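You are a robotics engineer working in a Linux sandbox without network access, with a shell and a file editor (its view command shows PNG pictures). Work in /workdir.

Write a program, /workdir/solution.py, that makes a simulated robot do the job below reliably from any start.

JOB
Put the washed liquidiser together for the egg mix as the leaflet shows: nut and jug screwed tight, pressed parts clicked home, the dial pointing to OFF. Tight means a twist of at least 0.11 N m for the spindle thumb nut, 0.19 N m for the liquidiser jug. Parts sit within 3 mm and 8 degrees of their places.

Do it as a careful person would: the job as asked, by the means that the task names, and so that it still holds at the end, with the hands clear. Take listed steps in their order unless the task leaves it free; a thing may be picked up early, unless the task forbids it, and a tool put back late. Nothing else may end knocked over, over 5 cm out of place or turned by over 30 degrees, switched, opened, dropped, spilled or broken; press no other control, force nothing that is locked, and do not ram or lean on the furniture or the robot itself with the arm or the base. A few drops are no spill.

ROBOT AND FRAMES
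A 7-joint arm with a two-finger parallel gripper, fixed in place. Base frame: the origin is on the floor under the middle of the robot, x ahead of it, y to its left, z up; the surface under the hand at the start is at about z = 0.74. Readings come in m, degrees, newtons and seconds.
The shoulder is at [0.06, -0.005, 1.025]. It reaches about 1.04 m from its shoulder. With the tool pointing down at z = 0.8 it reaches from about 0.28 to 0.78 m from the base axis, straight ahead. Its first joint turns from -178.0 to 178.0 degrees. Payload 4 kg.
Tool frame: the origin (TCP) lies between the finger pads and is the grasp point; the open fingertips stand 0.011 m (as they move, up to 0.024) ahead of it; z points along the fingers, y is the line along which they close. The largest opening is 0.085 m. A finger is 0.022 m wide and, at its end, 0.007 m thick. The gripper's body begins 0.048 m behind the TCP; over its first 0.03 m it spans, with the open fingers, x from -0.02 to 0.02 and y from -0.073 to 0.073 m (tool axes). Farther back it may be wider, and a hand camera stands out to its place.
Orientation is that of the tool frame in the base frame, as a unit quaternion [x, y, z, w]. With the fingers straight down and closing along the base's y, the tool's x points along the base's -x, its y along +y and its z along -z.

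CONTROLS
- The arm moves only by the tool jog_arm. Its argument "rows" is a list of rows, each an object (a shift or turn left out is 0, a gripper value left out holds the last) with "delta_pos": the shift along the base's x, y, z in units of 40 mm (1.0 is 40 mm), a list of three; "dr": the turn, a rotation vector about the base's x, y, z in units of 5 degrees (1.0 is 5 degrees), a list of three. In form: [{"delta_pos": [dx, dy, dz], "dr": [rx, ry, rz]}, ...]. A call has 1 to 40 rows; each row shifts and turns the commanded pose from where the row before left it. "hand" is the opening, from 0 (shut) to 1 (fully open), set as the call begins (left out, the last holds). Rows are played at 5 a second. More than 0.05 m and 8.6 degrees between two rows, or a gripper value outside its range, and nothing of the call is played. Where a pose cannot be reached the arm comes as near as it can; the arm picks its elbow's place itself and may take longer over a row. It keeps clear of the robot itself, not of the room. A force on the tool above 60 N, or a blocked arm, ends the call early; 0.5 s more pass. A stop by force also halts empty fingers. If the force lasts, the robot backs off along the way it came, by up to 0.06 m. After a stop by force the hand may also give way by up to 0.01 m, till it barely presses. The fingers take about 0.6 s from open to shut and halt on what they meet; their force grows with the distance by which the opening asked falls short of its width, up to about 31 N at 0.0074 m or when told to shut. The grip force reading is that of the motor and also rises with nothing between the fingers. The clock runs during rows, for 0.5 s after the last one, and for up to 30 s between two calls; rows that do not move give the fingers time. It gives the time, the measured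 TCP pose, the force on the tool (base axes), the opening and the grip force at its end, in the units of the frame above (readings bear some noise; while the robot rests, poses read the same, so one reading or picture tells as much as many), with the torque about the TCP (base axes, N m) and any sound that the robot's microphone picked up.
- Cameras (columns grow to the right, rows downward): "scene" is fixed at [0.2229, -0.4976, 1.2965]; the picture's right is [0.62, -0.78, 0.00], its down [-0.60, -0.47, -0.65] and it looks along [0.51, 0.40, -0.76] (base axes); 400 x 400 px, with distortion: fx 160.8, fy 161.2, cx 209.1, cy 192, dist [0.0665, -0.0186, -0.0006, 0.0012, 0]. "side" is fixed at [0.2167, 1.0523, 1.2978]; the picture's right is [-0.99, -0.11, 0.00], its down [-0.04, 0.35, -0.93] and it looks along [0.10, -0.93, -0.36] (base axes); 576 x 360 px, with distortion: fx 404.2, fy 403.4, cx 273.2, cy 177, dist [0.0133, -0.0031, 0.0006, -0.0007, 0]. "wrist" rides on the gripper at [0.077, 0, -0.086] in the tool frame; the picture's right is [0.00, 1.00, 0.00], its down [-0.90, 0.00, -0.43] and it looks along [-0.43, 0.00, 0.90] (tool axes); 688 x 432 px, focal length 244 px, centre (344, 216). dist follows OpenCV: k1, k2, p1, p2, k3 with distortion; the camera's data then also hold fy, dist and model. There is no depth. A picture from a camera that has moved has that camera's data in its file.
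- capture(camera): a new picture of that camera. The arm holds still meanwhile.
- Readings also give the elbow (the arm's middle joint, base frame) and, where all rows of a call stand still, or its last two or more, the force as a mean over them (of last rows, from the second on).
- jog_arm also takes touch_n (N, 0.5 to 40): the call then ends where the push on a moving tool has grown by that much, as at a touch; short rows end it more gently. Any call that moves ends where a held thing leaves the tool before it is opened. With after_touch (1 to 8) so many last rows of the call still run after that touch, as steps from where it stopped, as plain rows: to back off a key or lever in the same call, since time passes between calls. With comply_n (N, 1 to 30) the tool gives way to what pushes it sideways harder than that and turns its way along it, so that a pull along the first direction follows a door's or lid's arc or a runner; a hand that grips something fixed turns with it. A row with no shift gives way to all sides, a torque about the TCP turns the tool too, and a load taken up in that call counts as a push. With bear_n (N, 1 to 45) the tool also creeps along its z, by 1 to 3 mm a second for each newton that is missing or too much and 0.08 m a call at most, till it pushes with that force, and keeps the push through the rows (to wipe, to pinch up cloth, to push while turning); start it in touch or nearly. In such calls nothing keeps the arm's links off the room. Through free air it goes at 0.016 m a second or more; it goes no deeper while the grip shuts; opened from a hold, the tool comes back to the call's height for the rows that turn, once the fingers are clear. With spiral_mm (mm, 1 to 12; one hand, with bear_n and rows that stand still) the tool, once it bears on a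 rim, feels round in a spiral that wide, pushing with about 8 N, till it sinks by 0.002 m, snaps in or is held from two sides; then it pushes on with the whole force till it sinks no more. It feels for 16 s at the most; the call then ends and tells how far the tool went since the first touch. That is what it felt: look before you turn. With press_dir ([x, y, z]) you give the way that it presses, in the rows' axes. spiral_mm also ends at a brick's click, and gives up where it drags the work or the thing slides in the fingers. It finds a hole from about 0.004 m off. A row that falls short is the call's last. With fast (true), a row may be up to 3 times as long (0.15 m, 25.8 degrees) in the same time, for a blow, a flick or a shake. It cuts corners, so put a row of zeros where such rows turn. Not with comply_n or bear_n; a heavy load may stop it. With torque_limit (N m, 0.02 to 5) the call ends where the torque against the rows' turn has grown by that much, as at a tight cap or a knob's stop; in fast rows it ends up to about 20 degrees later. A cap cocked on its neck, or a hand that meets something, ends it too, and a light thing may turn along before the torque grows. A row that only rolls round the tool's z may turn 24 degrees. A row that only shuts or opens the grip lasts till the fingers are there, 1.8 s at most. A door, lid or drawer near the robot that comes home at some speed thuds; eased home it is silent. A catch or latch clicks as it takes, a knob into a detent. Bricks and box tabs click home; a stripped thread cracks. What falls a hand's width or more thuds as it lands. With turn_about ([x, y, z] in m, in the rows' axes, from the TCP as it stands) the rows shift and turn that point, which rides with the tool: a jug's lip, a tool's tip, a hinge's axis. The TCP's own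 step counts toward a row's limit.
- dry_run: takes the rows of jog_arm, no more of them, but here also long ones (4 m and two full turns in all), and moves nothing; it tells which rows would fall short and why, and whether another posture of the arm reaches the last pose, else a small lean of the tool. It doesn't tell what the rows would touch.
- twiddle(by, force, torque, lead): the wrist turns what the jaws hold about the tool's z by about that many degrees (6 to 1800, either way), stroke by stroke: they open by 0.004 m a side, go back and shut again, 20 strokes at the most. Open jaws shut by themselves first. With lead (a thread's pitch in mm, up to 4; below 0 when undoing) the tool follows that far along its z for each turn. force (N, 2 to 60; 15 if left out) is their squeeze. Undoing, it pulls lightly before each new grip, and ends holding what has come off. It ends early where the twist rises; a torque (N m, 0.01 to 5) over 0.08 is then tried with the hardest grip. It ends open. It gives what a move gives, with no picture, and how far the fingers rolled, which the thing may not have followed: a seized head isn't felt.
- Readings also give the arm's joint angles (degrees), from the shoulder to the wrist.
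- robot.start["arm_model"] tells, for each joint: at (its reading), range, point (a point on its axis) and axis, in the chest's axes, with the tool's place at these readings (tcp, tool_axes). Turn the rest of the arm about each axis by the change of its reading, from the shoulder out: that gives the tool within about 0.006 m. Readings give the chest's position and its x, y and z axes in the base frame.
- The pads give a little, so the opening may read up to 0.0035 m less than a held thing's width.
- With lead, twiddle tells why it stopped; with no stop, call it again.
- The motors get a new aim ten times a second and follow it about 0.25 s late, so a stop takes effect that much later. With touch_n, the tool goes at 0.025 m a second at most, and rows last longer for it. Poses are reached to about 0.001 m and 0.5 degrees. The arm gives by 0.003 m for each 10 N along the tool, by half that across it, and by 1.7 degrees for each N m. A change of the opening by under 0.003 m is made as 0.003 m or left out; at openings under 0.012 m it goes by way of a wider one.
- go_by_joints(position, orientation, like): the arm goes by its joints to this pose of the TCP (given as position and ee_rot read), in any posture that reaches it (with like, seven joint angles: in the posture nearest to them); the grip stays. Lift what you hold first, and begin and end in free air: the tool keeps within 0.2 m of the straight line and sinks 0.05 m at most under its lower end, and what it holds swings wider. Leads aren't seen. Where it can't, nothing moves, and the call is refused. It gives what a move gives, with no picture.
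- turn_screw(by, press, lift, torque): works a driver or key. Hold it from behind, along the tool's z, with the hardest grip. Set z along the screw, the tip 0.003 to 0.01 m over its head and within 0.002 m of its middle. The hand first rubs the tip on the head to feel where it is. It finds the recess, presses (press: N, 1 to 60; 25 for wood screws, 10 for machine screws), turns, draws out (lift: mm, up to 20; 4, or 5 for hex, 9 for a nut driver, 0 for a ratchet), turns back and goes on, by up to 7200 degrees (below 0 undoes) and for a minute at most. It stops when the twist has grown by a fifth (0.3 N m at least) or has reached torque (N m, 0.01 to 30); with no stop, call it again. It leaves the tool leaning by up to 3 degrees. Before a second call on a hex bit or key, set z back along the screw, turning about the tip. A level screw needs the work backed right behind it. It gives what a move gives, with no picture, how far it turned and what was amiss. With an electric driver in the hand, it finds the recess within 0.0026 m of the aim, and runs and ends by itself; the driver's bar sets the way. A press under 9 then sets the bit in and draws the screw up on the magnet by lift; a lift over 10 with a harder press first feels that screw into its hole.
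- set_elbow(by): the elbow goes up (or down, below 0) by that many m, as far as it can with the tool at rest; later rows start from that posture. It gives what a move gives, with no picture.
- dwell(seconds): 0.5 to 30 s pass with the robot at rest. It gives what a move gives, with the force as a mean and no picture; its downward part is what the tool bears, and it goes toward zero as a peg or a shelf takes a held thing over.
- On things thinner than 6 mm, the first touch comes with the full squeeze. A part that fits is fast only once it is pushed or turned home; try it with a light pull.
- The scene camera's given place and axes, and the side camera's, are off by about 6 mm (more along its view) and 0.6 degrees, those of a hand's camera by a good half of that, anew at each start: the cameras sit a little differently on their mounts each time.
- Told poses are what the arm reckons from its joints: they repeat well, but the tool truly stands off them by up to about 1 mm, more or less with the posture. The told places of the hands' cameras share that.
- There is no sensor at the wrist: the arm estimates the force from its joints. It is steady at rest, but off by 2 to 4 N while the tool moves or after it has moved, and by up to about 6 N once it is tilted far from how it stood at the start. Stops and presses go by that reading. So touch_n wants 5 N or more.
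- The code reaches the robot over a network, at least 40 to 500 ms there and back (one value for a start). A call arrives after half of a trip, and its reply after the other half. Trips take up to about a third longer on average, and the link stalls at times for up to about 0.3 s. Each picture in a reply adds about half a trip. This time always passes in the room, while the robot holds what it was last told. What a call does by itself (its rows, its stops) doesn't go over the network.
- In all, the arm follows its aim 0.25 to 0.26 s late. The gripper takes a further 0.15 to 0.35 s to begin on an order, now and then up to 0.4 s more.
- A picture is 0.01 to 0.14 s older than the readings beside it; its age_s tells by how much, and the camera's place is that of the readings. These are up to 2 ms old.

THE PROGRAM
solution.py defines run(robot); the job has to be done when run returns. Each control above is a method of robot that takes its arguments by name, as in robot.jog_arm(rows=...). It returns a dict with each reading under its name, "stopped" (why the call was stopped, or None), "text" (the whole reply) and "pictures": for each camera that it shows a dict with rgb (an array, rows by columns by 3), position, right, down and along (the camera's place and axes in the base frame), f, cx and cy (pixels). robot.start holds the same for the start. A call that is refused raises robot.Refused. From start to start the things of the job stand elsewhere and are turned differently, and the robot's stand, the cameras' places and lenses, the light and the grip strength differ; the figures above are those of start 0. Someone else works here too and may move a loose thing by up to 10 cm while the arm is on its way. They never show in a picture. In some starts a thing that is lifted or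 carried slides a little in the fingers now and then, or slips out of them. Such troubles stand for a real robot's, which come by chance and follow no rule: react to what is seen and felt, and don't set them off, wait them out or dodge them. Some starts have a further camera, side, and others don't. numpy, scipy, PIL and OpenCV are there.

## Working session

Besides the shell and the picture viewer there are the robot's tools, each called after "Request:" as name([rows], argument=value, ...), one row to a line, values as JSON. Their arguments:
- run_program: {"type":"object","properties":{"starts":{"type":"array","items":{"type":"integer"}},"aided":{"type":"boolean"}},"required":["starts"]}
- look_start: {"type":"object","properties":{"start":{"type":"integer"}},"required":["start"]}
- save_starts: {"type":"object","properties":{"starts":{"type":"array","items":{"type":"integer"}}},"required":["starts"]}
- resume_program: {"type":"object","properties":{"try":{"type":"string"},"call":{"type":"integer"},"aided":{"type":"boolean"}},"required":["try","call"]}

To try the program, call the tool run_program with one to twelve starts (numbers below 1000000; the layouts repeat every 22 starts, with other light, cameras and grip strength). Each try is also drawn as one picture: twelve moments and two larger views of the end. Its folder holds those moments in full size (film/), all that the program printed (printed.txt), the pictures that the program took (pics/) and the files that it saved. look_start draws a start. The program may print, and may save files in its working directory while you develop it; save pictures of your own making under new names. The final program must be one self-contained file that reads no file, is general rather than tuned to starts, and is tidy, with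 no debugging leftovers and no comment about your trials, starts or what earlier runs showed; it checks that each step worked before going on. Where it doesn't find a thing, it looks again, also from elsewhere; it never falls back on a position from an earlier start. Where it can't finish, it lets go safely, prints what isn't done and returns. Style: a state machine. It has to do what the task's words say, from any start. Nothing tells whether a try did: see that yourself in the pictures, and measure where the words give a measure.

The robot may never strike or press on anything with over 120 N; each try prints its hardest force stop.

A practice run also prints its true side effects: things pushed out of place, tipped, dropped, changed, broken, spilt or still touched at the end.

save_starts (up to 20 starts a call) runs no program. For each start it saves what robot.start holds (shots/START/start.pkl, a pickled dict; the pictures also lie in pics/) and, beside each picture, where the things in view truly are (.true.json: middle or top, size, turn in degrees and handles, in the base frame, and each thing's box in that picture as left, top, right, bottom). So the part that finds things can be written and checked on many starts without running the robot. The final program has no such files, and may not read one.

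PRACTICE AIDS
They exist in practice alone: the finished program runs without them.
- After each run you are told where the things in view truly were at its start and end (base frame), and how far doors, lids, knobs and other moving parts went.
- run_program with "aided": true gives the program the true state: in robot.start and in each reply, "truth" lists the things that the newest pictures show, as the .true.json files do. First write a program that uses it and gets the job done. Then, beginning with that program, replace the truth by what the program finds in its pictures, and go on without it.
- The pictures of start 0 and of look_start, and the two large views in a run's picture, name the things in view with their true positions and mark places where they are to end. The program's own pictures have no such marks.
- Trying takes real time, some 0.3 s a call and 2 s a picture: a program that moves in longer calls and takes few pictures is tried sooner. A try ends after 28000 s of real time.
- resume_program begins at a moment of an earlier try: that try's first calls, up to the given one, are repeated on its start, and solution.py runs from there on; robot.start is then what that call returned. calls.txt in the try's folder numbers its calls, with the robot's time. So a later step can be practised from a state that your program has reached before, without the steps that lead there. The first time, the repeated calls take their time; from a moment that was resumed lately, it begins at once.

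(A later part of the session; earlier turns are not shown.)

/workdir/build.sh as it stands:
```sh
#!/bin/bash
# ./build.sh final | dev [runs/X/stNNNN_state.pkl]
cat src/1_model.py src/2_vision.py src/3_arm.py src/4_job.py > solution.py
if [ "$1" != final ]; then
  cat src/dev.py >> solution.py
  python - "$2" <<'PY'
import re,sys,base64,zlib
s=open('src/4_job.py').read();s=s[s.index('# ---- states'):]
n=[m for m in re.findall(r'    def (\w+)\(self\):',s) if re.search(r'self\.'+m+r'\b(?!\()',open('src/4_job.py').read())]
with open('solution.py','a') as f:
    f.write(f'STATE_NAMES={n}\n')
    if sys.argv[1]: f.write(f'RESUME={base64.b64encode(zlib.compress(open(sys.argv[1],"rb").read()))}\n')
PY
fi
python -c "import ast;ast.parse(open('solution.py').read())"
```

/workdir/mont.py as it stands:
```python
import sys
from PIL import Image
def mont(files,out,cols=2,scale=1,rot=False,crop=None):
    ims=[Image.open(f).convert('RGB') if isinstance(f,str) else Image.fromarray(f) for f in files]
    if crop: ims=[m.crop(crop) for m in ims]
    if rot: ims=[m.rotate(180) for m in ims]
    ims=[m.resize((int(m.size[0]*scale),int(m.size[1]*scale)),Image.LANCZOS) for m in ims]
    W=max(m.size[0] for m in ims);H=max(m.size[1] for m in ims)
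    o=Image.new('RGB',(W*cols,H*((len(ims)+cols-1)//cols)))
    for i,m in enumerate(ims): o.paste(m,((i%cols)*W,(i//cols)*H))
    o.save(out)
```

```bash
cd /workdir && sed -n 1,330p src/4_job.py
```

```text
# ---------------------------------------------------------------------------- the table

class Table:
    """What has been seen on the table, and where it is bare."""
    CELL = 0.01

    def __init__(self):
        self.sightings = []
        ticks = np.arange(-1.2, 1.2, self.CELL)
        self.grid = np.stack(np.meshgrid(ticks, ticks, [TABLE]), -1)[:, :, 0]
        self.bare = np.zeros(self.grid.shape[:2], bool)
        self.outline = None
        self.fallen = set()  # the kinds of which a part may no longer be upright

    def note(self, view, close=False):
        """Takes in a view and gives its sightings. A close look overrules what was known."""
        wood = (view.paints['wood'] * view.unhidden(10)).astype(np.float32)
        self.bare |= (sample(wood, view.project(self.grid)) > 0.99) & (view.slant(self.grid) < 60)
        fresh = view.find_all(self.fallen)
        if close:
            self.sightings = [old for old in self.sightings if old.kind is JUG or sample(
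                wood, view.project(old.pose @ circle(0.8 * old.kind.radius, 0.005))).mean() < 0.9]
        for new in fresh:
            near = [old for old in self.sightings if span(old.middle - new.middle) < 0.02]
            score = new.score * cos(view.slant(new.middle)) + sum(old.score for old in near if old.kind is new.kind)
            overruled = close and view.slant(new.middle) < 25
            self.sightings = [old for old in self.sightings
                              if not (old in near and (overruled or old.kind is new.kind))
                              and not old.kind is new.kind is JUG]
            self.sightings.append(Sighting(new.kind, new.pose, score))
        return fresh

    def expect(self, kind, pose):
        """Makes this the first place to look for a part."""
        self.sightings.append(Sighting(kind, pose, 1 + sum(s.score for s in self.likeliest(kind))))

    def forget(self, place):
        self.sightings = [old for old in self.sightings if span(old.middle - place) > 0.012]

    def likeliest(self, kind):
        return best_first(sighting for sighting in self.sightings if sighting.kind is kind)[:kind.count]

    def mark_out(self):
        """The ground that the parts span is table, also where they hide it."""
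        parts = [sighting for kind in (BASE, *PARTS) for sighting in self.likeliest(kind)]
        self.outline = hull(np.array([part.pose.p[:2] for part in parts]))
        self.bare |= clearance(self.grid, [b for part in parts for b in blocks_of(part.kind, part.pose)]) < 0.02

    def blocks(self):
        return [b for s in self.sightings if s.kind is not BASE for b in blocks_of(s.kind, s.pose)]

    def headroom(self, points):
        """How far points stay over unknown things such as the leaflet, taken as steep hills."""
        hills = np.minimum(2 * self.CELL * ndimage.distance_transform_edt(~self.bare), 0.28)
        heights = sample(hills.astype(np.float32), (points - self.grid[0, 0])[..., :2] / self.CELL)
        return np.where(heights > 0.01, points[..., 2] - TABLE - heights, 1.0)

    def room(self, blocks):
        """Places among the parts, and the free radius round each."""
        inside = np.zeros(self.bare.shape, np.uint8)
        cv2.fillConvexPoly(inside, ((self.outline - self.grid[0, 0, :2]) / self.CELL).astype(np.int32), 1)
        places = self.grid[inside > 0]
        to_unknown = self.CELL * ndimage.distance_transform_edt(self.bare)[inside > 0]
        to_outline = self.CELL * ndimage.distance_transform_edt(inside)[inside > 0]
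        return places, np.minimum.reduce([clearance(places, blocks), to_unknown, to_outline + 0.05])


# ---------------------------------------------------------------------------- the job

class Job:
    """The state machine. Each state is a method that gives the next state, or None at the end."""
    ATTEMPTS = 10          # grips for one step
    SEARCHES = 3           # sweeps of the table for one step
    HOVER = 0.006          # between a held part and the top of what it goes onto
    NUT_TORQUE, NUT_PITCH = 0.2, 0.001
    JUG_TORQUE, JUG_PITCH = 0.3, 0.004
    JUG_RUN = 344          # how far the jug turns freely on its thread

    def __init__(self, robot):
        self.robot, self.arm, self.table = robot, Arm(robot), Table()
        self.optics, self.mounts = Optics(None), []
        self.base, self.calibrated = None, False
        self.fitted = {}       # the steps that are done, with each part's pose on the base
        self.step = None       # the step whose part is being handled
        self.early = False     # that part is only being brought nearer
        self.brought = set()
        self.part = None       # its pose when it was last at rest
        self.hold = None       # its pose in the tool frame, while it is held
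        self.grip, self.fits = None, False
        self.seated = None     # the height of the TCP with the part on its seat
        self.turned = 0        # how far it has been screwed on
        self.barred = []       # tool poses that the hand did not get to
        self.counts = Counter()
        self.trouble = None

    def run(self):
        state = self.begin
        while state:
            try:
                state = state()
            except Slipped:
                state = self.lost
            except (Blocked, self.robot.Refused) as error:
                state = self.retry('moves', 6, self.back_off, f'the arm could not move ({error})')

    def retry(self, what, limit, state, trouble):
        """Gives a state, unless this step has needed it too often."""
        self.counts[self.step, what] += 1
        return state if self.counts[self.step, what] <= limit else self.give_up(trouble)

    def give_up(self, trouble):
        if self.trouble:
            return self.report
        self.trouble = trouble
        return self.back_off

    @property
    def kind(self):
        return self.step.kind

    @property
    def fastened(self):
        """Whether the part has clicked home or is on its thread."""
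        return self.arm.clicked or self.turned > 0

    @property
    def level(self):
        """The TCP's height for going from place to place."""
        tallest = max([0.155] + [step.seat[2] + step.kind.height for step in STEPS
                                 if step in self.fitted or step is self.step and self.fastened])
        return TABLE + tallest + 0.045 + (self.kind.grip_height if self.hold else 0)

    def open_wide(self):
        if self.arm.opening < WIDE_OPEN - 0.005:
            self.arm.move(self.arm.raised(self.arm.aim, self.level))
            self.arm.set_hand(WIDE_OPEN)

    def let_go(self, opening):
        self.hold = None
        self.arm.set_hand(opening)
        self.arm.move(self.arm.within_reach(self.arm.aim @ Pose(-0.045 * Z)), stride=0.015)

    # ---- looking

    def look(self):
        view = View(self.robot.capture(camera='wrist')['pictures']['wrist'], self.arm.opening, self.optics)
        if not self.calibrated:
            self.mounts.append(self.arm.pose.inverse() @ view.told)
            self.optics.mount = Pose(np.mean([mount.p for mount in self.mounts], axis=0),
                                     Rotation.from_matrix([mount.R for mount in self.mounts]).mean().as_matrix())
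        return view

    def look_down_on(self, place):
        """Takes a view from over a place."""
        azimuth, distance = self.arm.azimuth(place), np.clip(self.arm.distance(place), 0.38, 0.8)
        R = facing(azimuth, np.interp(distance, (0.45, 0.7), (0, 25)))
        spot = self.arm.place(azimuth, distance, self.level) - R @ self.optics.mount.p * FLAT
        self.arm.travel(self.arm.within_reach(Pose(spot, R)), self.level)
        return self.look()

    def measure(self, view, pose, reach, least=0.065):
        """The part's exact pose from a rough one, or None if it isn't there. The reach is along
        the tool's x and y."""
        axes = turn(Z, bearing(view.tool.R[:, 1]) + 90)
        sighting = view.align(self.kind, pose, reach, 5 if self.kind in SWINGS else 0, axes)
        if sighting.score < least:
            return None
        return view.along_mark(sighting.pose) if self.kind is DIAL and pose.tilt < 10 else sighting.pose

    def refit_base(self, view):
        """Follows the base, which is loose. Gives False if the view doesn't show it in its place."""
        sighting = view.align(BASE, self.base, 4 * MM, 2)
        if sighting.score > 0.08:
            self.base = sighting.pose
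        return sighting.score > 0.08

    def seat(self, step):
        """The seat in the room. The parts on the spindle follow the collar's small play."""
        place = np.array(step.seat)
        for done, pose in self.fitted.items():
            if done.kind in (COLLAR, RING, JUG, LID):
                place[:2] = pose.p[:2]
        return self.base @ Pose(place).turned(step.yaw)

    # ---- planning

    def base_blocks(self, steps):
        pins = [block(self.seat(step), *PIN) for step in STEPS if step.seat[2] <= DECK and step is not self.step]
        return blocks_of(BASE, self.base) + pins + [b for step in steps for b in blocks_of(
            step.kind, self.base @ self.fitted.get(step, Pose(step.seat)))]

    def cost(self, tools, opening, blocks, wanted, headroom=0.035):
        """For each tool pose: low if it is roomy and easy on the wrist, infinite if out of reach."""
        hand = hand_points(opening)
        points = np.array([np.vstack([tool @ hand, self.arm.forearm_points(tool)]) for tool in tools])
        gaps = clearance(points, blocks).min(1)
        cramped = np.maximum(1 - gaps / wanted, 0)
        overhung = np.clip(-self.table.headroom(points).min(1) / 0.03, 0, 3)
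        rolls = np.array([self.arm.roll(tool) for tool in tools]) / 150
        reached = [self.arm.reaches(tool) and self.arm.reaches(tool.moved(headroom * Z)) for tool in tools]
        barred = [sum(span(tool.p - old.p) < 0.02 and tool.R[:, 0] @ old.R[:, 0] > 0.9 for old in self.barred)
                  for tool in tools]
        return np.where(reached, 4 * cramped + 10 * (gaps < 0.5 * MM) + overhung + rolls ** 2
                        + np.multiply(3, barred), np.inf)

    def seat_cost(self, step, tools, grip):
        neighbours = [other for other in STEPS if other is not step and other.seat[2] <= DECK]
        cost = self.cost(tools, grip.release, self.base_blocks(neighbours), 0.005,
                         self.entry(step) + self.HOVER + 0.002)
        if step.kind is NUT:  # the wrist needs room to turn it clockwise
            cost += [abs(self.arm.roll(tool) - 70) / 50 for tool in tools]
        return cost

    @staticmethod
    def entry(step):
        """How far over its seat a part comes clear of the pin, spindle or rim that takes it."""
        if step.kind in (RING, DISC, STAR, NUT):
            return SPINDLE_TOP - step.seat[2]
        return {COLLAR: 0.018, JUG: 0.042}.get(step.kind, 0.012)

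    def ways_to_seat(self, step, grip):
        """The tool poses that put a part on its seat with this grip."""
        return [self.seat(step).turned(angle) @ grip.tool for angle in range(0, 360, step.kind.period or 5)]

    def plan(self, step, part, steps_done):
        """Chooses a grip. Gives it, and whether it also serves for fitting the part."""
        kind = step.kind
        blocks = self.table.blocks() + self.base_blocks(steps_done) + lug_blocks(kind, part)

        def ranked(grips):
            tools = [part @ grip.tool for grip in grips]
            costs = self.cost(tools, max(grip.approach for grip in grips), blocks, 0.012)
            costs += [(180 - tool.tilt) / 15 + grip.down.tilt / 7 for tool, grip in zip(tools, grips)]
            return [(costs[index], grips[index]) for index in np.argsort(costs) if np.isfinite(costs[index])]

        def upright(tilts, by_wall):
            choices = product(range(0, 360, 10), tilts, (1, -1) if by_wall else (0,))
            return ranked([grip_on(kind, *choice) for choice in choices])

        if part.tilt > 10:
            headings = bearing(part.R[:, 2]) + np.arange(0, 360, 15 if part.tilt > 170 else 90)
            direct = []
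            indirect = ranked([grip_on_fallen(kind, part, *choice) for choice in product(headings, TILTS)])
        else:
            direct = [(cost + self.seat_cost(step, self.ways_to_seat(step, grip), grip).min(), grip)
                      for tilt in ((0, 5, 10, 15) if kind in (LID, STOPPER) else (0,))
                      for cost, grip in upright([tilt], kind is JUG)[:None if kind.period else 1]]
            indirect = upright(range(0, 55, 5), kind in WALL_RADIUS)
        choices = [(cost, grip, True) for cost, grip in direct] + [(cost + 8, grip, False) for cost, grip in indirect]
        cost, grip, fits = min(choices, key=lambda choice: choice[0], default=(np.inf, None, False))
        return (grip, fits) if np.isfinite(cost) else (None, False)

    def jug_stroke(self, tool):
        """How far the arm can turn the jug from a tool pose."""
        for angle in range(0, 180, 4):
            pose = screwed(tool, self.seat(self.step).p, angle + 4, self.JUG_PITCH)
            if not self.arm.reaches(pose.moved(0.01 * Z)) or self.arm.roll(pose) < -135:
                break
        return angle

    def come_down(self, tool, height):
        """Travels to a height over a tool pose. Gives False, and bars the pose, if that fails."""
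        self.barred.append(tool)
        touched = self.arm.travel(tool.moved(height * Z), self.level)
        if not touched:
            self.barred.pop()
        return not touched

    # ---- states: getting to know the table

    def begin(self):
        self.arm.set_hand(WIDE_OPEN)
        self.arm.lift(max(TABLE + 0.33 - self.arm.aim.p[2], 0))
        return self.survey

    def survey(self):
        """Sweeps the table in two arcs, which lie differently each time."""
        offset = (0, 13, -13)[self.counts['surveys'] % 3]
        self.counts['surveys'] += 1
        self.arm.move(self.arm.raised(self.arm.aim, max(self.level, TABLE + 0.3)))
        views = []
        for azimuths, distance, tilt in (((-80, -50, -20, 10, 40), 0.40, 20), ((40, 10, -20, -50, -80), 0.62, 33)):
            for azimuth in np.add(azimuths, offset):
                self.arm.swing(Pose(self.arm.place(azimuth, distance, TABLE + 0.36), facing(azimuth, tilt)))
                views.append(self.look())
        if not self.calibrated:
            self.optics.wood = wood_colour(views)
        for view in views:
            self.table.note(view)
        return self.locate if self.base else self.find_base

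    def find_base(self):
        """Looks at the base from several sides, which also calibrates the camera."""
        for sighting in self.table.likeliest(BASE):
            self.table.sightings.remove(sighting)
            views = [self.look_down_on(sighting.pose.p)]
            for sighting in views[0].find_base():
                middle = sighting.pose @ (-0.02 * Y)
                for roll, rise in ((-130, 0), (-50, 0.07), (40, 0), (130, 0.01)):
                    pose = Pose(middle * FLAT + (self.level + rise) * Z, facing(self.arm.azimuth(middle) + roll))
                    self.arm.swing(self.arm.within_reach(pose))
                    views.append(self.look())
                base, misfit = calibrate(views, sighting.pose, self.optics)
                if misfit < 0.5:
                    self.base, self.calibrated = base, True
                    if self.table.outline is None:
                        self.table.sightings.append(sighting)
                        self.table.mark_out()
                    self.table.sightings = [s for s in self.table.sightings if s.kind is not BASE]
                    return self.choose
                self.optics.error = Pose(0 * Z)
        return self.retry('searches', self.SEARCHES, self.survey, 'the liquidiser base was not found')

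    def choose(self):
        """Takes up the next step. Before the jug goes on, it brings in what the jug would bar."""
        waiting = [step for step in STEPS if step not in self.fitted]
        if not waiting:
            return self.back_off
        self.step, self.early = waiting[0], False
        self.arm.clicked, self.turned = False, 0
        if self.kind is JUG:
            for step in waiting[1:]:
                if step not in self.brought:
                    self.step, self.early = step, True
        return self.locate

    # ---- states: taking a part

    def locate(self):
```

```bash
cd /workdir && sed -n 331,640p src/4_job.py; cat src/dev.py; cat sm.py
```

```text
        """Looks straight down on where the part was last seen."""
        self.open_wide()
        missing = f'the {self.kind.name} was not found'
        for sighting in self.table.likeliest(self.kind)[:1]:
            view = self.look_down_on(sighting.middle)
            self.table.sightings.remove(sighting)
            for found in self.table.note(view, close=True):
                if found.kind is self.kind and span(found.middle - sighting.middle) < 0.02:
                    if self.kind in self.table.fallen and self.kind.rests:
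                        self.part = found.pose
                        return self.inspect
                    self.part = self.measure(view, found.pose, 2 * MM)
                    if self.part:
                        return self.approach
                    self.table.forget(found.middle)
            if self.kind in self.table.fallen and span(sighting.middle - self.base.p) < 0.15:
                return self.search_base
            return self.retry('looks', 25, self.locate, missing)
        return self.retry('searches', self.SEARCHES, self.survey, missing)

    def search_base(self):
        """Looks for a fallen part on its seat, and on the base's deck and panel."""
        seat = self.seat(self.step)
        view = self.look_down_on(seat.p)
        self.refit_base(view)
        taken = [self.base @ pose.p for step, pose in self.fitted.items() if step.kind.paint == self.kind.paint]
        for top, level in zip(blocks_of(BASE, self.base), (TABLE + DECK, TABLE + PANEL)):
            for found in view.find_painted(self.kind.paint, [self.kind], level) if self.kind.rests else ():
                if (found.kind is self.kind and clearance(found.middle * FLAT, [top]) < 0
                        and span(found.middle - np.array([seat.p, *taken])).min() > 0.006):
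                    self.part = found.pose
                    return self.inspect
        guess = Pose(seat.p + self.kind.travel * Z)
        found = view.align(self.kind, guess, 4 * MM, self.kind.period / 2 if self.kind in SWINGS else 0)
        if found.score > 0.14 and not self.table.likeliest(self.kind)[self.kind.count - len(taken) - 1:]:
            self.part = view.along_handle(found.pose) if self.kind is JUG else self.measure(view, found.pose, MM)
            if self.part:
                return self.approach
        return self.retry('looks', 25, self.locate, f'the {self.kind.name} was not found')

    def inspect(self):
        """A fallen part may lie on its side or on its head: looks at it closely from two sides."""
        body = self.part @ hull_points(self.kind)
        place = middle_of(self.kind, self.part) * FLAT + body[:, 2].min() * Z
        over = place * FLAT + (body[:, 2].max() + 0.035) * Z
        tools = [self.arm.within_reach(Pose(over + rise * Z, facing(heading)) @ Pose((0.025 + 0.6 * rise) * X))
                 for rise in (0, 0.04, 0.08, 0.12) for heading in range(0, 360, 15)]
        costs = self.cost(tools, WIDE_OPEN, self.table.blocks() + self.base_blocks(self.fitted), 0.02, 0)
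        costs += [50 * tool.p[2] for tool in tools]
        partners = np.roll(np.arange(len(tools)).reshape(4, -1), 6, axis=1).ravel()
        first = (costs + costs[partners]).argmin()
        views = []
        for index in (first, partners[first]):
            self.come_down(tools[index], 0)
            views.append(self.look())
        found = how_it_lies(views, self.kind, place)
        self.part = found.pose if found.pose.tilt > 10 else self.measure(views[-1], found.pose, 2 * MM)
        if self.part and found.score > 1:
            return self.approach
        self.table.forget(place)
        return self.retry('looks', 25, self.locate, f'the {self.kind.name} was not found')

    def approach(self):
        """Chooses a grip and lowers the open fingers round the part."""
        self.table.forget(middle_of(self.kind, self.part))
        self.grip, self.fits = self.plan(self.step, self.part, STEPS[:STEPS.index(self.step)])
        if self.early and not self.fits:
            self.grip, _ = self.plan(self.step, self.part, self.fitted)
        self.table.expect(self.kind, self.part)
        if self.early and self.fits:
            self.brought.add(self.step)
            return self.choose
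        if not self.grip:
            return self.retry('plans', 1, self.locate, f'the {self.kind.name} is out of reach')
        tool = self.part @ self.grip.tool
        height = min(self.kind.height - self.kind.grip_height, 0.025) + 0.015
        self.arm.set_hand(self.grip.approach)
        if self.come_down(tool, height) and self.arm.touch_down(height, force=7):
            self.barred.append(tool)
        arrived = self.arm.aim.p[2] < tool.p[2] + MM
        return self.retry('grips', self.ATTEMPTS, self.take if arrived else self.locate,
                          f'the {self.kind.name} could not be fitted')

    def take(self):
        """Makes sure that the part is still between the fingers, and grips it."""
        view = self.look()
        found = self.measure(view, self.part, 6 * MM, least=0.05)
        if found and span(found.p - self.part.p) < 3 * MM:
            self.arm.set_hand(self.grip.width if self.grip.width > self.grip.approach else 0)
            if abs(self.arm.opening - self.grip.width) < 0.0035:
                self.hold = view.tool.inverse() @ found
                self.hold.p[1] = self.grip.tool.inverse().p[1]
                self.table.forget(middle_of(self.kind, self.part))
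                self.arm.lift(0.03, stride=0.015)
                return self.line_up if self.fits else self.put_down
            self.arm.set_hand(self.grip.approach)
        if self.counts[self.step, 'grips'] > 1:
            self.table.fallen.add(self.kind)
        return self.locate

    def put_down(self):
        """Sets the held part on a free place within easy reach, to take it afresh."""
        blocks = self.table.blocks() + self.base_blocks(self.fitted)
        places, room = self.table.room(blocks)
        wanted = self.kind.radius + (0.07 if self.kind is JUG else 0.05)
        merit = (np.minimum(room, wanted) - 0.05 * span(places - self.arm.aim.p)
                 - np.maximum(np.abs(self.arm.distance(places) - 0.52) - 0.07, 0))
        choices = []
        for _ in range(6):
            spot = Pose(places[merit.argmax()])
            tools = [spot.turned(angle) @ self.grip.down @ self.grip.tool for angle in range(0, 360, 15)]
            gaps = clearance(np.array([tool @ self.hold @ hull_points(self.kind) for tool in tools]), blocks).min(1)
            costs = self.cost(tools, self.grip.approach, blocks, 0.02) + 100 * (np.maximum(0.03 - gaps, 0) - merit.max())
            choices += zip(costs, tools)
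            merit[span(places - spot.p) < 0.05] = -1
        tool = min(choices, key=lambda choice: choice[0])[1]
        if not self.come_down(tool, 0.025) and self.arm.aim.p[2] > tool.p[2] + 0.03:
            self.table.note(self.look_down_on(tool.p), close=True)
            return self.retry('places', 3, self.put_down, f'no place was free for the {self.kind.name}')
        self.arm.touch_down(0.032)
        self.table.expect(self.kind, tool @ self.grip.tool.inverse())
        self.let_go(self.grip.approach)
        return self.back_off if self.trouble else self.locate

    def lost(self):
        """The part has slipped out: it will lie near the place under the hand."""
        self.hold = None
        if not self.fastened:
            self.table.fallen.add(self.kind)
            self.table.expect(self.kind, Pose(self.arm.pose.p * FLAT + TABLE * Z))
        return self.retry('slips', self.ATTEMPTS, self.back_off, f'the {self.kind.name} kept slipping')

    # ---- states: fitting a part

    def line_up(self):
        """Holds the part just over its seat, and measures both in one view."""
        tools = self.ways_to_seat(self.step, self.grip)
        goal = tools[self.seat_cost(self.step, tools, self.grip).argmin()]
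        if not self.come_down(goal, self.entry(self.step) + self.HOVER):
            return self.follow_base
        view = self.look()
        if not self.refit_base(view) and self.kind not in (LID, STOPPER):
            return self.follow_base
        expected = view.tool @ self.hold
        held = self.measure(view, expected, (7 * MM, 3 * MM if self.kind in WALL_RADIUS else 0), least=0.03)
        if not held or span(held.p - expected.p) > 2.5 * MM or abs(wrap(held.yaw - expected.yaw)) > 6:
            self.table.fallen.add(self.kind)
            return self.put_down
        # One view can't tell a slide across the fingers from one along them, so half of it counts.
        held = held.moved((expected.p - held.p) / 2)
        seat = self.seat(self.step)
        spin = wrap(seat.yaw - held.yaw, self.kind.period) if self.kind in (DIAL, COLLAR) else 0
        self.arm.move(self.arm.aim.moved((seat.p - held.p) * FLAT).turned(spin))
        self.seated = self.arm.aim.p[2] + seat.p[2] - held.p[2]
        return self.insert

    def follow_base(self):
        """Looks from above whether the base has moved. If it hasn't, the part has, in the fingers."""
        for sighting in self.look_down_on(self.base.p).find_base():
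            shift = span(sighting.pose @ self.step.seat - self.base @ self.step.seat)
            self.base = sighting.pose
            if shift > 3 * MM:
                return self.retry('follows', 3, self.line_up, 'the liquidiser base kept moving')
        return self.put_down

    def insert(self):
        """Lowers the part till it touches. If it stands too high it has missed; then it feels round."""
        above = self.arm.aim
        for offset in [0 * Z, *circle(1.5 * MM, 0, 4)[[0, 2, 1, 3]]]:
            self.arm.move(above.moved(above.R @ offset * FLAT))
            touched = self.arm.touch_down(above.p[2] - self.seated + 0.006)
            if self.arm.clicked or touched and self.arm.pose.p[2] < self.seated + self.kind.travel + 0.004:
                self.part = self.arm.aim @ self.hold
                return {'press': self.press, 'rest': self.release,
                        'screw': self.screw_nut if self.kind is NUT else self.screw_jug}[self.kind.fastening]
            self.arm.lift(above.p[2] - self.arm.aim.p[2], stride=0.01)
            if not touched:
                break
        self.table.fallen.add(self.kind)
        return self.put_down

    def press(self):
        """Pushes harder and harder, by aiming below the seat, till the part clicks."""
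        for depth in (0.011, 0.004, 0.004):
            if not self.arm.clicked:
                self.arm.lift(-depth, stride=0.0015)
        self.arm.relax()
        if self.arm.clicked:
            return self.release
        self.arm.lift(0.02, stride=0.005)
        self.table.fallen.add(self.kind)
        return self.put_down

    def screw_nut(self):
        """Runs the nut down by two turns, or till the twist rises."""
        stopped = self.arm.call('twiddle', by=720, lead=self.NUT_PITCH / MM, torque=self.NUT_TORQUE)
        self.arm.aim = self.arm.pose
        self.turned += self.arm.reading['fingers rolled']
        self.let_go(self.grip.approach)
        if 'torque asked' in stopped and self.turned > 1080:
            return self.check
        return self.retry('strokes', 8, self.regrip_nut, 'the nut did not come tight')

    def regrip_nut(self):
        """Unwinds the wrist, and centres the open fingers on the nut again."""
        sunk = min(self.turned / 360 * self.NUT_PITCH, NUT.travel)
        tool = (self.part @ self.grip.tool).moved(-sunk * Z)
        self.arm.swing(tool.moved(0.045 * Z))
        self.arm.touch_down(0.045, force=7)
        return self.screw_nut

    def screw_jug(self):
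        """Turns the jug by its wall, at last slowly, till the torque stops it twice at one place."""
        stopped = False
        while self.jug_stroke(self.arm.aim) and self.arm.opening < JUG.width + 0.002:
            left = self.JUG_RUN - self.turned
            angle, stride = (4, 0.7) if stopped else (min(left, 156), 4) if left > 4 else (24, 0.7)
            before = self.arm.pose
            try:
                stopped = self.arm.screw(self.seat(self.step).p, min(angle, self.jug_stroke(self.arm.aim)),
                                         stride, self.JUG_PITCH, self.JUG_TORQUE)
            finally:
                angle = (before.yaw - self.arm.pose.yaw + 90) % 360 - 90
                self.turned += angle
                self.part = screwed(self.part, self.part.p, angle, self.JUG_PITCH)
            if stopped and angle < 1.5:
                if self.turned > self.JUG_RUN - 20:
                    return self.release
                break
        self.let_go(self.grip.release)
        return self.retry('strokes', 15, self.regrip_jug, 'the jug did not come tight')

    def regrip_jug(self):
        """Takes the jug's wall where the next stroke is longest."""
        jug = Pose(self.seat(self.step).p * FLAT + self.part.p * Z).turned(self.part.yaw)
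        grips = [grip_on(JUG, heading, 0, side) for heading, side in product(range(0, 360, 5), (1, -1))
                 if abs(wrap(heading + 90 * side)) > 35]
        grips = [grip for grip in grips if self.arm.reaches(jug @ grip.tool @ Pose(-0.035 * Z))
                 and self.arm.roll(jug @ grip.tool) < 140]
        self.grip = max(grips, default=self.grip, key=lambda grip: self.jug_stroke(jug @ grip.tool)
                        - 0.1 * abs(self.arm.roll(jug @ grip.tool) - 90))
        tool = jug @ self.grip.tool
        self.arm.set_hand(self.grip.approach)
        if self.arm.travel(tool @ Pose(-0.035 * Z), tool.p[2] + 0.05) or self.arm.move(tool, touch_n=7):
            raise Blocked('the fingers met the rim of the jug')
        self.arm.set_hand(0)
        self.hold = self.grip.tool.inverse()
        return self.screw_jug

    def release(self):
        self.let_go(self.grip.release)
        return self.check

    def check(self):
        """Looks whether the part sits on its seat."""
        self.arm.set_hand(WIDE_OPEN)
        view = self.look()
        self.refit_base(view)
        seat = self.seat(self.step)
        expected = Pose(seat.p).turned(self.part.yaw)
        found = self.measure(view, expected, 5 * MM)
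        if not found or span(found.p - seat.p) > 3 * MM:
            if not self.fastened:
                self.table.fallen.add(self.kind)
                return self.search_base
            found = expected  # the click or the torque has shown that it is home
        if self.kind is DIAL and abs(wrap(found.yaw - seat.yaw)) > 8:
            return self.give_up('the dial does not point to OFF')
        self.fitted[self.step] = self.base.inverse() @ found
        return self.choose

    # ---- states: ending

    def back_off(self):
        """Gets the hand empty and clear; then goes on, unless the job is done or given up."""
        if self.hold and not self.fastened:
            return self.put_down
        if self.hold:
            self.let_go(self.grip.release)
        self.arm.move(self.arm.raised(self.arm.aim, self.level))
        if self.trouble or len(self.fitted) == len(STEPS):
            return self.report
        if self.fastened:
            return {NUT: self.regrip_nut, JUG: self.regrip_jug}.get(self.kind, self.check)
        return self.locate if self.base else self.survey

    def report(self):
        waiting = [step.kind.name for step in STEPS if step not in self.fitted]
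        if waiting:
            print(f'Stopped: {self.trouble}. Not fitted: {", ".join(waiting)}.')
        else:
            print('The liquidiser is put together.')


def run(robot):
    Job(robot).run()


# ======================= development wrapper
import pickle as _pk, time as _time, traceback as _tb
np.set_printoptions(suppress=True, precision=1, linewidth=200)
def LOG(*a):
    with open('log.txt', 'a') as f: print(*a, file=f)
_KIND = {k.name: k for k in PARTS + (BASE,)}
def true_pose(t):
    k = _KIND[t['name']]; p = Pose([*t['centre'][:2], t['foot_top_z'][0] if k is not BASE else .74]).turned(t['yaw'])
    if k is BASE: p = p @ Pose(.031 * Y)
    if k is JUG: p = p @ Pose(-.018 * X)
    if k is DIAL: p = p.turned(90)
    return p
def _plain(o):
    if isinstance(o, Pose): return ('Pose', o.p, o.R)
    if isinstance(o, Step): return ('Step', STEPS.index(o))
    if isinstance(o, Kind): return ('Kind', o.name)
    if isinstance(o, (Sighting, Grip, Optics, Table)): return ('Obj', type(o).__name__, {k: _plain(v) for k, v in vars(o).items() if k != 'grid'})
    if isinstance(o, dict): return ('Dict', type(o).__name__, [(_plain(k), _plain(v)) for k, v in o.items()])
    if isinstance(o, (list, tuple, set)): return ('Seq', type(o).__name__, [_plain(v) for v in o])
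    return o
def _unplain(o):
    if not isinstance(o, tuple): return o
    if o[0] == 'Pose': return Pose(*o[1:])
    if o[0] == 'Step': return STEPS[o[1]]
    if o[0] == 'Kind': return _KIND[o[1]]
    if o[0] == 'Obj':
        c = globals()[o[1]]; x = Table() if c is Table else c.__new__(c); vars(x).update({k: _unplain(v) for k, v in o[2].items()}); return x
    if o[0] == 'Dict': return eval(o[1])({_unplain(k): _unplain(v) for k, v in o[2]})
    return eval(o[1])(_unplain(v) for v in o[2])
def _state(job): return _plain({k: v for k, v in vars(job).items() if k not in ('robot', 'arm', 'mounts') and not callable(v) and not isinstance(v, View)})
class _Rob:
    def __init__(s, r): s.r = r; s.start = r.start; s.Refused = r.Refused; s.n = 0; s.truth = None; s.state = ''
    def __getattr__(s, name):
        def f(**k):
            s.n += 1
            try: o = getattr(s.r, name)(**k)
            except s.Refused as e: LOG('   REFUSED', s.n, name, {a: b for a, b in k.items() if a != 'rows'}, e); raise
            if name == 'capture':
                s.truth = o.get('truth'); pic = dict(o['pictures'][k['camera']]); pic.pop('rgb')
                _pk.dump(dict(pic=pic, truth=s.truth, opening=s.job.arm.opening, state=s.state, job=_state(s.job)), open(f'c{s.n:04d}.pkl', 'wb'))
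            else:
                ex = [l.replace("the force on the tool changed by as much as was asked; the commanded pose now lies on the row's line, as far along as the tool got", 'touch') for l in o['text'].split('\n') if not l.startswith(('chest', 'elbow', 'time', 'position', 'ee_rot', 'force:', 'ft_torque', 'width', 'grip_force', 'joint', 'mean force'))]
                LOG('     .', s.n, name[:3], {a: round(b, 3) for a, b in k.items() if isinstance(b, (int, float))}, 't', o['time'], o['position'], 'F', o['force'], 'w', o['width'], o['grip_force'], 'j', np.round(o['joint angles']).astype(int).tolist(), *ex)
            return o
        return f
RESUME = None
def run(robot):
    R = _Rob(robot); job = R.job = Job(R); t0 = _time.time()
    al = View.align
    def align(v, kind, pose, *a, **k):
        s = al(v, kind, pose, *a, **k)
        if {x.name for x in _tb.extract_stack()[-3:]} & {'find_jug', 'find_base', 'find_painted'} and _tb.extract_stack()[-2].name != 'calibrate': return s
        T = [t for t in R.truth or [] if t['name'] == kind.name]; e = ''
        if T:
            t = min(T, key=lambda t: np.linalg.norm(true_pose(t).p - s.pose.p)); tp = true_pose(t); ax = turn(Z, bearing(v.tool.R[:, 1]) + 90)
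            e = f"err {(s.pose.p - tp.p) @ ax * 1000} yaw {wrap(s.pose.yaw - tp.yaw, kind.period) if kind.period else 0:.1f} tilt {t['tilt']}"
        LOG('   fit', R.n, kind.name.split()[-1], f'{s.score:.2f}', 'shift', ((s.pose.p - pose.p) @ turn(Z, bearing(v.tool.R[:, 1]) + 90) * 1000)[:2], e)
        return s
    View.align = align
    def hook(name):
        f = getattr(job, name)
        def g():
            R.state = name
            LOG('STATE', name, job.step.kind.name.split()[-1] if job.step else '', 'call', R.n, f'real {_time.time() - t0:.0f} cpu {_time.process_time():.0f}', *([f'touch {1000 * (job.arm.pose.p[2] - job.seated):.1f}'] if name in ('press', 'release', 'screw_nut') else []), *([f'turned {job.turned:.0f}'] if job.step and job.kind in (JUG, NUT) else []))
            _pk.dump(dict(job=_state(job), aim=_plain(job.arm.aim), state=name, n=R.n), open(f'st{R.n:04d}_{name}.pkl', 'wb'))
            return f()
        setattr(job, name, g)
    for n in STATE_NAMES: hook(n)
    if RESUME:
        import base64, zlib
        d = _pk.loads(zlib.decompress(base64.b64decode(RESUME))); vars(job).update(_unplain(d['job'])); job.arm.aim = _unplain(d['aim']); R.n = d['n']; job.begin = getattr(job, d['state'])
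    try: job.run()
    except Exception: LOG('CRASH', _tb.format_exc()); print('CRASH')
    LOG('END', len(job.fitted), job.trouble, f'real {_time.time() - t0:.0f}')
"""compact summary of dev runs: python sm.py 022"""
import sys,glob,re
AB=dict(begin='',survey='S',find_base='B',choose='',locate='l',approach='a',take='t',line_up='u',insert='i',press='p',release='r',put_down='PUT',lost='LOST',screw_nut='n',screw_jug='j',regrip_jug='g',back_off='BACK',report='',follow_base='FOLLOW',check='c',regrip_nut='g',inspect='INSP',search_base='SB')
for d in sorted(glob.glob(f'runs/{sys.argv[1]}*')):
    out=[];last=None;ex=[]
    for l in open(d+'/log.txt'):
        w=l.split()
        if l.startswith('STATE'):
            k=w[2] if w[2]!='call' else '';n=w[w.index('call')+1];a=AB.get(w[1],w[1].upper())
            if w[1]=='choose' or (k!=last): 
                if w[1]!='choose': out.append(f' {k}@{n}:')
                last=k if w[1]!='choose' else None
            out.append(a if not a.isupper() or len(a)==1 else f'<{a}{n}>')
            if 'touch' in w and out[-2][0]=='i': out[-1]+=f"({w[w.index('touch')+1]})"
            if 'turned' in w and w[1]=='check': out[-1]+=f"[{w[-1]}]"
        elif re.search('REFUSED|left the tool|thud|crack|out of reach|blocked|above 60',l): ex.append(re.sub(r' F \[.*j \[[^]]*\]','',l.strip())[:200])
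        elif l.startswith(('END','CRASH')) or not l.startswith('   ') or 'Error' in l: ex.append(l.strip()[:150])
    print(d[5:],''.join(out));[print('    ',e) for e in ex[-8:]]
```

```bash
cd /workdir && ./build.sh dev && tail -2 solution.py | cut -c1-400
```

```text
    LOG('END', len(job.fitted), job.trouble, f'real {_time.time() - t0:.0f}')
STATE_NAMES=['begin', 'survey', 'find_base', 'choose', 'locate', 'search_base', 'inspect', 'approach', 'take', 'put_down', 'lost', 'line_up', 'follow_base', 'insert', 'press', 'screw_nut', 'regrip_nut', 'screw_jug', 'regrip_jug', 'release', 'check', 'back_off', 'report']
```

Request:
run_program(starts=[9,11,4,21], aided=true)

```text
start 9: the program ran to its end; ended at 1225 s after 561 calls; force stops 0; side effects: none; picture: runs/025_start9/film.png
truly, at the start (base frame, m): liquidiser base middle [0.437, -0.549, 0.798], turned -45.0 degrees; jug collar middle [0.738, -0.29, 0.765], turned 123.0 degrees; seal ring middle [0.51, -0.156, 0.744], turned 118.0 degrees; frothing disc middle [0.714, -0.144, 0.746], turned 152.0 degrees; egg beater star middle [0.579, -0.349, 0.746], turned -144.0 degrees; drive gear middle [0.422, -0.223, 0.746], turned 120.0 degrees; rubber buffer middle [0.292, -0.325, 0.746], turned 12.0 degrees; rubber buffer middle [0.311, -0.208, 0.746], turned 149.0 degrees; rubber buffer middle [0.335, -0.36, 0.746], turned 142.0 degrees; rubber buffer middle [0.294, -0.437, 0.746], turned 72.0 degrees; spindle thumb nut middle [0.542, -0.397, 0.748], turned 9.0 degrees; liquidiser jug middle [0.17, -0.74, 0.806], turned -34.0 degrees; jug lid middle [0.022, -0.826, 0.754], turned 156.0 degrees; filler stopper middle [0.388, -0.404, 0.752], turned 161.0 degrees; speed dial middle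 [0.263, -0.593, 0.749], turned 41.0 degrees; pulse button middle [0.325, -0.512, 0.747], turned -40.0 degrees
truly, at the end (base frame, m): liquidiser base middle [0.437, -0.549, 0.798], turned -45.0 degrees; jug collar middle [0.458, -0.527, 0.863], turned 135.0 degrees; seal ring middle [0.459, -0.526, 0.847], turned 87.0 degrees; frothing disc middle [0.459, -0.527, 0.857], turned 113.0 degrees; egg beater star middle [0.459, -0.527, 0.87], turned -166.0 degrees; drive gear middle [0.459, -0.527, 0.831], turned 106.0 degrees; rubber buffer middle [0.492, -0.527, 0.832], turned 148.0 degrees; spindle thumb nut middle [0.458, -0.527, 0.885], turned 11.0 degrees; liquidiser jug middle [0.471, -0.54, 0.918], turned -46.0 degrees; jug lid middle [0.458, -0.527, 0.99], turned -162.0 degrees; filler stopper middle [0.458, -0.527, 1.007], turned 116.0 degrees; speed dial middle [0.376, -0.583, 0.793], turned -46.0 degrees; pulse button middle [0.411, -0.619, 0.792], turned -90.0 degrees; leaflet middle [0.761, -0.567, 0.873], turned -133.0 degrees
The liquidiser is put together.

start 11: the program ran to its end; ended at 1253 s after 524 calls; force stops 0; side effects: none; picture: runs/025_start11/film.png
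truly, at the start (base frame, m): liquidiser base middle [0.386, -0.591, 0.798], turned 126.0 degrees; jug collar middle [0.638, -0.442, 0.765], turned -127.0 degrees; seal ring middle [0.294, -0.191, 0.744], turned -100.0 degrees; frothing disc middle [0.733, -0.267, 0.746], turned -172.0 degrees; egg beater star middle [0.635, -0.173, 0.746], turned 15.0 degrees; drive gear middle [0.499, -0.24, 0.746], turned 71.0 degrees; rubber buffer middle [0.662, -0.277, 0.746], turned -124.0 degrees; rubber buffer middle [0.509, -0.193, 0.746], turned -111.0 degrees; rubber buffer middle [0.272, -0.378, 0.746], turned -89.0 degrees; rubber buffer middle [0.552, -0.198, 0.746], turned 67.0 degrees; spindle thumb nut middle [0.454, -0.461, 0.748], turned -123.0 degrees; liquidiser jug middle [0.443, -0.848, 0.806], turned -32.0 degrees; jug lid middle [0.136, -0.686, 0.754], turned 139.0 degrees; filler stopper middle [0.161, -0.57, 0.752], turned 32.0 degrees; speed dial middle [0.257, -0.694, 0.749], turned -20.0 degrees
truly, at the end (base frame, m): liquidiser base middle [0.386, -0.591, 0.798], turned 126.0 degrees; jug collar middle [0.361, -0.61, 0.863], turned -53.0 degrees; seal ring middle [0.362, -0.61, 0.847], turned -117.0 degrees; frothing disc middle [0.362, -0.61, 0.857], turned 149.0 degrees; egg beater star middle [0.361, -0.61, 0.87], turned -50.0 degrees; drive gear middle [0.361, -0.609, 0.831], turned 51.0 degrees; rubber buffer middle [0.329, -0.604, 0.832], turned -149.0 degrees; spindle thumb nut middle [0.361, -0.61, 0.885], turned -51.0 degrees; liquidiser jug middle [0.443, -0.848, 0.806], turned -32.0 degrees; jug lid middle [0.136, -0.686, 0.754], turned 139.0 degrees; filler stopper middle [0.161, -0.57, 0.752], turned 32.0 degrees; speed dial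 middle [0.452, -0.567, 0.793], turned 126.0 degrees; pulse button middle [0.423, -0.526, 0.792], turned -150.0 degrees
Stopped: the liquidiser jug was not found. Not fitted: liquidiser jug, jug lid, filler stopper.

start 4: the program ran to its end; ended at 1365 s after 573 calls; force stops 0; side effects: none; picture: runs/025_start4/film.png
truly, at the start (base frame, m): liquidiser base middle [0.604, -0.174, 0.798], turned 101.0 degrees; jug collar middle [0.724, 0.16, 0.765], turned -38.0 degrees; seal ring middle [0.485, 0.264, 0.744], turned -98.0 degrees; frothing disc middle [0.601, 0.028, 0.746], turned -56.0 degrees; egg beater star middle [0.405, 0.108, 0.746], turned -158.0 degrees; drive gear middle [0.592, 0.293, 0.746], turned -156.0 degrees; rubber buffer middle [0.584, -0.052, 0.746], turned -66.0 degrees; rubber buffer middle [0.55, 0.168, 0.746], turned -34.0 degrees; rubber buffer middle [0.63, 0.33, 0.746], turned -85.0 degrees; spindle thumb nut middle [0.497, -0.047, 0.748], turned 160.0 degrees; liquidiser jug middle [0.824, -0.416, 0.806], turned 110.0 degrees; jug lid middle [0.558, -0.462, 0.754], turned 89.0 degrees; filler stopper middle [0.525, -0.302, 0.752], turned 30.0 degrees; speed dial middle [0.768, -0.118, 0.749], turned 147.0 degrees; pulse button middle [0.707, -0.291, 0.747], turned -171.0 degrees
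truly, at the end (base frame, m): liquidiser base middle [0.604, -0.174, 0.798], turned 101.0 degrees; jug collar middle [0.575, -0.182, 0.863], turned -79.0 degrees; seal ring middle [0.574, -0.182, 0.847], turned -153.0 degrees; frothing disc middle [0.575, -0.181, 0.857], turned -85.0 degrees; egg beater star middle [0.575, -0.182, 0.87], turned 162.0 degrees; drive gear middle [0.574, -0.18, 0.831], turned -180.0 degrees; spindle thumb nut middle [0.575, -0.182, 0.885], turned -164.0 degrees; liquidiser jug middle [0.571, -0.164, 0.918], turned 102.0 degrees; jug lid middle [0.575, -0.182, 0.99], turned 80.0 degrees; filler stopper middle [0.575, -0.182, 1.007], turned 79.0 degrees; speed dial middle [0.675, -0.179, 0.793], turned 101.0 degrees; pulse button middle [0.665, -0.13, 0.792], turned -161.0 degrees
The liquidiser is put together.

start 21: the program ran to its end; ended at 1160 s after 485 calls; force stops 0; side effects: none; picture: runs/025_start21/film.png
truly, at the start (base frame, m): liquidiser base middle [0.425, 0.104, 0.798], turned 47.0 degrees; jug collar middle [0.629, 0.192, 0.765], turned -87.0 degrees; seal ring middle [0.634, 0.381, 0.744], turned 37.0 degrees; frothing disc middle [0.43, 0.32, 0.746], turned 28.0 degrees; egg beater star middle [0.715, 0.207, 0.746], turned 79.0 degrees; drive gear middle [0.557, 0.379, 0.746], turned -64.0 degrees; rubber buffer middle [0.668, -0.015, 0.746], turned 124.0 degrees; rubber buffer middle [0.676, 0.304, 0.746], turned 23.0 degrees; rubber buffer middle [0.643, 0.302, 0.746], turned 109.0 degrees; rubber buffer middle [0.436, 0.411, 0.746], turned 120.0 degrees; spindle thumb nut middle [0.659, 0.073, 0.748], turned 166.0 degrees; liquidiser jug middle [0.784, -0.19, 0.806], turned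 -50.0 degrees; jug lid middle [0.497, -0.278, 0.754], turned -93.0 degrees; filler stopper middle [0.604, -0.131, 0.752], turned -85.0 degrees; speed dial middle [0.594, -0.225, 0.749], turned -39.0 degrees; pulse button middle [0.362, -0.105, 0.747], turned -52.0 degrees
truly, at the end (base frame, m): liquidiser base middle [0.425, 0.104, 0.798], turned 47.0 degrees; jug collar middle [0.402, 0.125, 0.863], turned -134.0 degrees; seal ring middle [0.402, 0.126, 0.847], turned 24.0 degrees; frothing disc middle [0.403, 0.125, 0.857], turned 6.0 degrees; egg beater star middle [0.403, 0.125, 0.87], turned 103.0 degrees; drive gear middle [0.402, 0.125, 0.831], turned -58.0 degrees; spindle thumb nut middle [0.402, 0.125, 0.885], turned -136.0 degrees; liquidiser jug middle [0.415, 0.138, 0.918], turned 45.0 degrees; jug lid middle [0.402, 0.125, 0.99], turned -41.0 degrees; filler stopper middle [0.402, 0.125, 1.007], turned -52.0 degrees; speed dial middle [0.461, 0.043, 0.793], turned 47.0 degrees; pulse button middle [0.496, 0.08, 0.792], turned -36.0 degrees
The liquidiser is put together.
```

```bash
cd /workdir && python sm.py 025; cat off.py; cat tv2.py
```

```text
025_start11  @0:SB button@36:latuip(1.2)rc dial@64:lat<PUT78>latuip(1.2)rc buffer@116:latuip(4.2)rc buffer@144:latuip(0.1)rc buffer@173:latuip(0.6)rc buffer@202:latuip(1.5)rc gear@231:latuip(0.7)rc collar@260:lat<PUT274>latuir(0.4)c ring@307:latuir(-0.6)c disc@333:lat<PUT347>latuir(0.6)c star@382:latuir(0.1)c nut@408:latuin(6.6)gngngnc[2178] stopper@450:la lid@455:la jug@460:lSlSlSl<BACK523>
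     END 12 the liquidiser jug was not found real 1149
025_start21  @0:SB button@36:latuip(1.5)rc dial@64:latuip(1.4)rc buffer@92:latuip(0.6)rc buffer@120:latuip(1.3)rc buffer@148:latuip(0.2)rc buffer@176:latuip(-0.2)rc gear@204:latuip(1.0)rc collar@232:latuir(0.2)c ring@258:latuir(-0.2)c disc@284:latuir(0.3)c star@310:latuir(0.1)c nut@336:latuin(5.9)gngngnc[2171] stopper@378:la lid@383:la jug@388:latuijgjrc[364] lid@428:latuip(1.2)rc stopper@456:latuip(1.2)rc stopper@484:<BACK484>
     END 15 None real 1129
025_start4  @0:SB button@36:latuip(1.4)rc dial@64:latuip(1.7)rc buffer@93:latuip(4.2)rc buffer@122:latuip(0.6)rc buffer@150:latuip(0.3)rc buffer@178:latuip(3.1)rc gear@207:latuip(0.7)rc collar@235:latuir(-0.2)c ring@267:latuir(-1.0)c disc@299:latuir(-0.3)c star@325:latuir(-0.4)c nut@351:latuin(5.5)gngngnc[2172] stopper@393:la lid@398:la jug@403:lSlat<PUT438>latuijgjgjrc[369] lid@497:latu<LOST512><BACK512>latuip(1.8)rc stopper@543:latuip(1.2)rc stopper@572:<BACK572>
     . 512 jog {} t 1248.4 [0.558, -0.4622, 0.8155] stopped in row 1: the held thing left the tool; the commanded pose is now the measured one
     END 15 None real 1272
025_start9  @0:SB button@36:latuip(1.5)rc dial@64:latuip(1.2)rc buffer@93:latuip(3.3)rc buffer@123:latuip(3.9)rc buffer@151:latuip(4.7)rc buffer@181:latuip(3.9)rc gear@211:latuip(1.2)rc collar@240:lat<PUT254>latuir(-0.4)c ring@287:latuir(-0.9)c disc@313:latuir(-0.6)c star@339:latuir(-0.2)c nut@365:latuin(5.9)gngngnc[2171] stopper@407:la lid@412:lat<PUT426>la jug@440:latuijgjgjgjrc[367] lid@501:latuip(0.8)rc stopper@530:latuip(1.4)rc stopper@560:<BACK560>
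     END 15 None real 1195
import glob,pickle,time,sys,os,re
_s=open('src/dev.py').read()
exec(''.join(open(f).read() for f in sorted(glob.glob('src/[1-9]*.py')))+_s[:_s.index('class _Rob')])
from PIL import Image
from mont import mont
np.set_printoptions(suppress=True,precision=3,linewidth=200)
def caps(run):
    return [int(f[-8:-4]) for f in sorted(glob.glob(f'runs/{run}/c[0-9]*.pkl'))]
def meta(run,n): return pickle.load(open(f'runs/{run}/c{n:04d}.pkl','rb'))
def view(run,n):
    C=caps(run);P=sorted(glob.glob(f'runs/{run}/pics/*_wrist.png'),key=lambda f:int(os.path.basename(f).split('_')[0]))[-len(C):]
    d=meta(run,n);pic=dict(d['pic']);pic['rgb']=np.array(Image.open(P[C.index(n)]).convert('RGB'))
    J=_unplain(d['job']);v=View(pic,d['opening'],J['optics']);v.raw=pic['rgb'];v.J=J;v.state=d['state'];v.truth=d['truth'] or []
    return v
def truth(v,kind,near=None):
    T=[true_pose(t) for t in v.truth if t['name']==kind.name]
    near=v.tool.p if near is None else near
    return min(T,key=lambda p:np.linalg.norm(p.p-near)) if T else None
def crop(v,centre,half=60,scale=3,items=(),gain=1):
    c=v.project(np.array(centre)).round().astype(int) if len(centre)==3 else np.array(centre)
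    M=np.array([[scale,0,scale*(half-c[0])],[0,scale,scale*(half-c[1])]],float)
    im=cv2.warpAffine(np.clip(v.raw*float(gain),0,255).astype(np.uint8),M,(int(2*half*scale),)*2,flags=cv2.INTER_CUBIC)
    for kind,pose,col in items:
        P=v.edges(kind,pose)[0] if isinstance(kind,Kind) else kind
        for q in v.project(P)@M[:,:2].T+M[:,2]: cv2.circle(im,tuple(q.round().astype(int)),1,col,-1)
    return im
from tv import *
from multiprocessing import Pool
def one(s):
    V,T=load(s);t0=time.time();n=np.zeros(len(T),int);good=[];bad=[]
    for i,v in enumerate(V):
        for g in v.find_all():
            e=v.align(g.kind,g.pose,.003,{STAR:30,COLLAR:10}.get(g.kind,0)).score
            d=[span(p.p-g.pose.p) if k is g.kind else 9 for k,p in T];j=np.argmin(d)
            if d[j]<.017: n[j]+=1;good.append((g.kind.name,g.score,e))
            else:
                d=[span(p.p-g.pose.p) for k,p in T];j=np.argmin(d);bad.append((g.kind.name,s,i,round(float(g.score),2),round(float(e),2),T[j][0].name.split()[-1] if d[j]<.03 else ''))
    return good,bad,(s,round(time.time()-t0,1),[(k.name,int(m)) for (k,p),m in zip(T,n) if m<2])
R=Pool(4).map(one,range(12))
print([r[2] for r in R])
for k in KIND:
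    a=[g[1:] for r in R for g in r[0] if g[0]==k];b=[g[1:] for r in R for g in r[1] if g[0]==k]
    print(k,len(a),np.percentile(a,[0,10,50],axis=0).T.round(2).tolist(),'bad',len(b),sorted(b,key=lambda b:-b[3])[:6])
```

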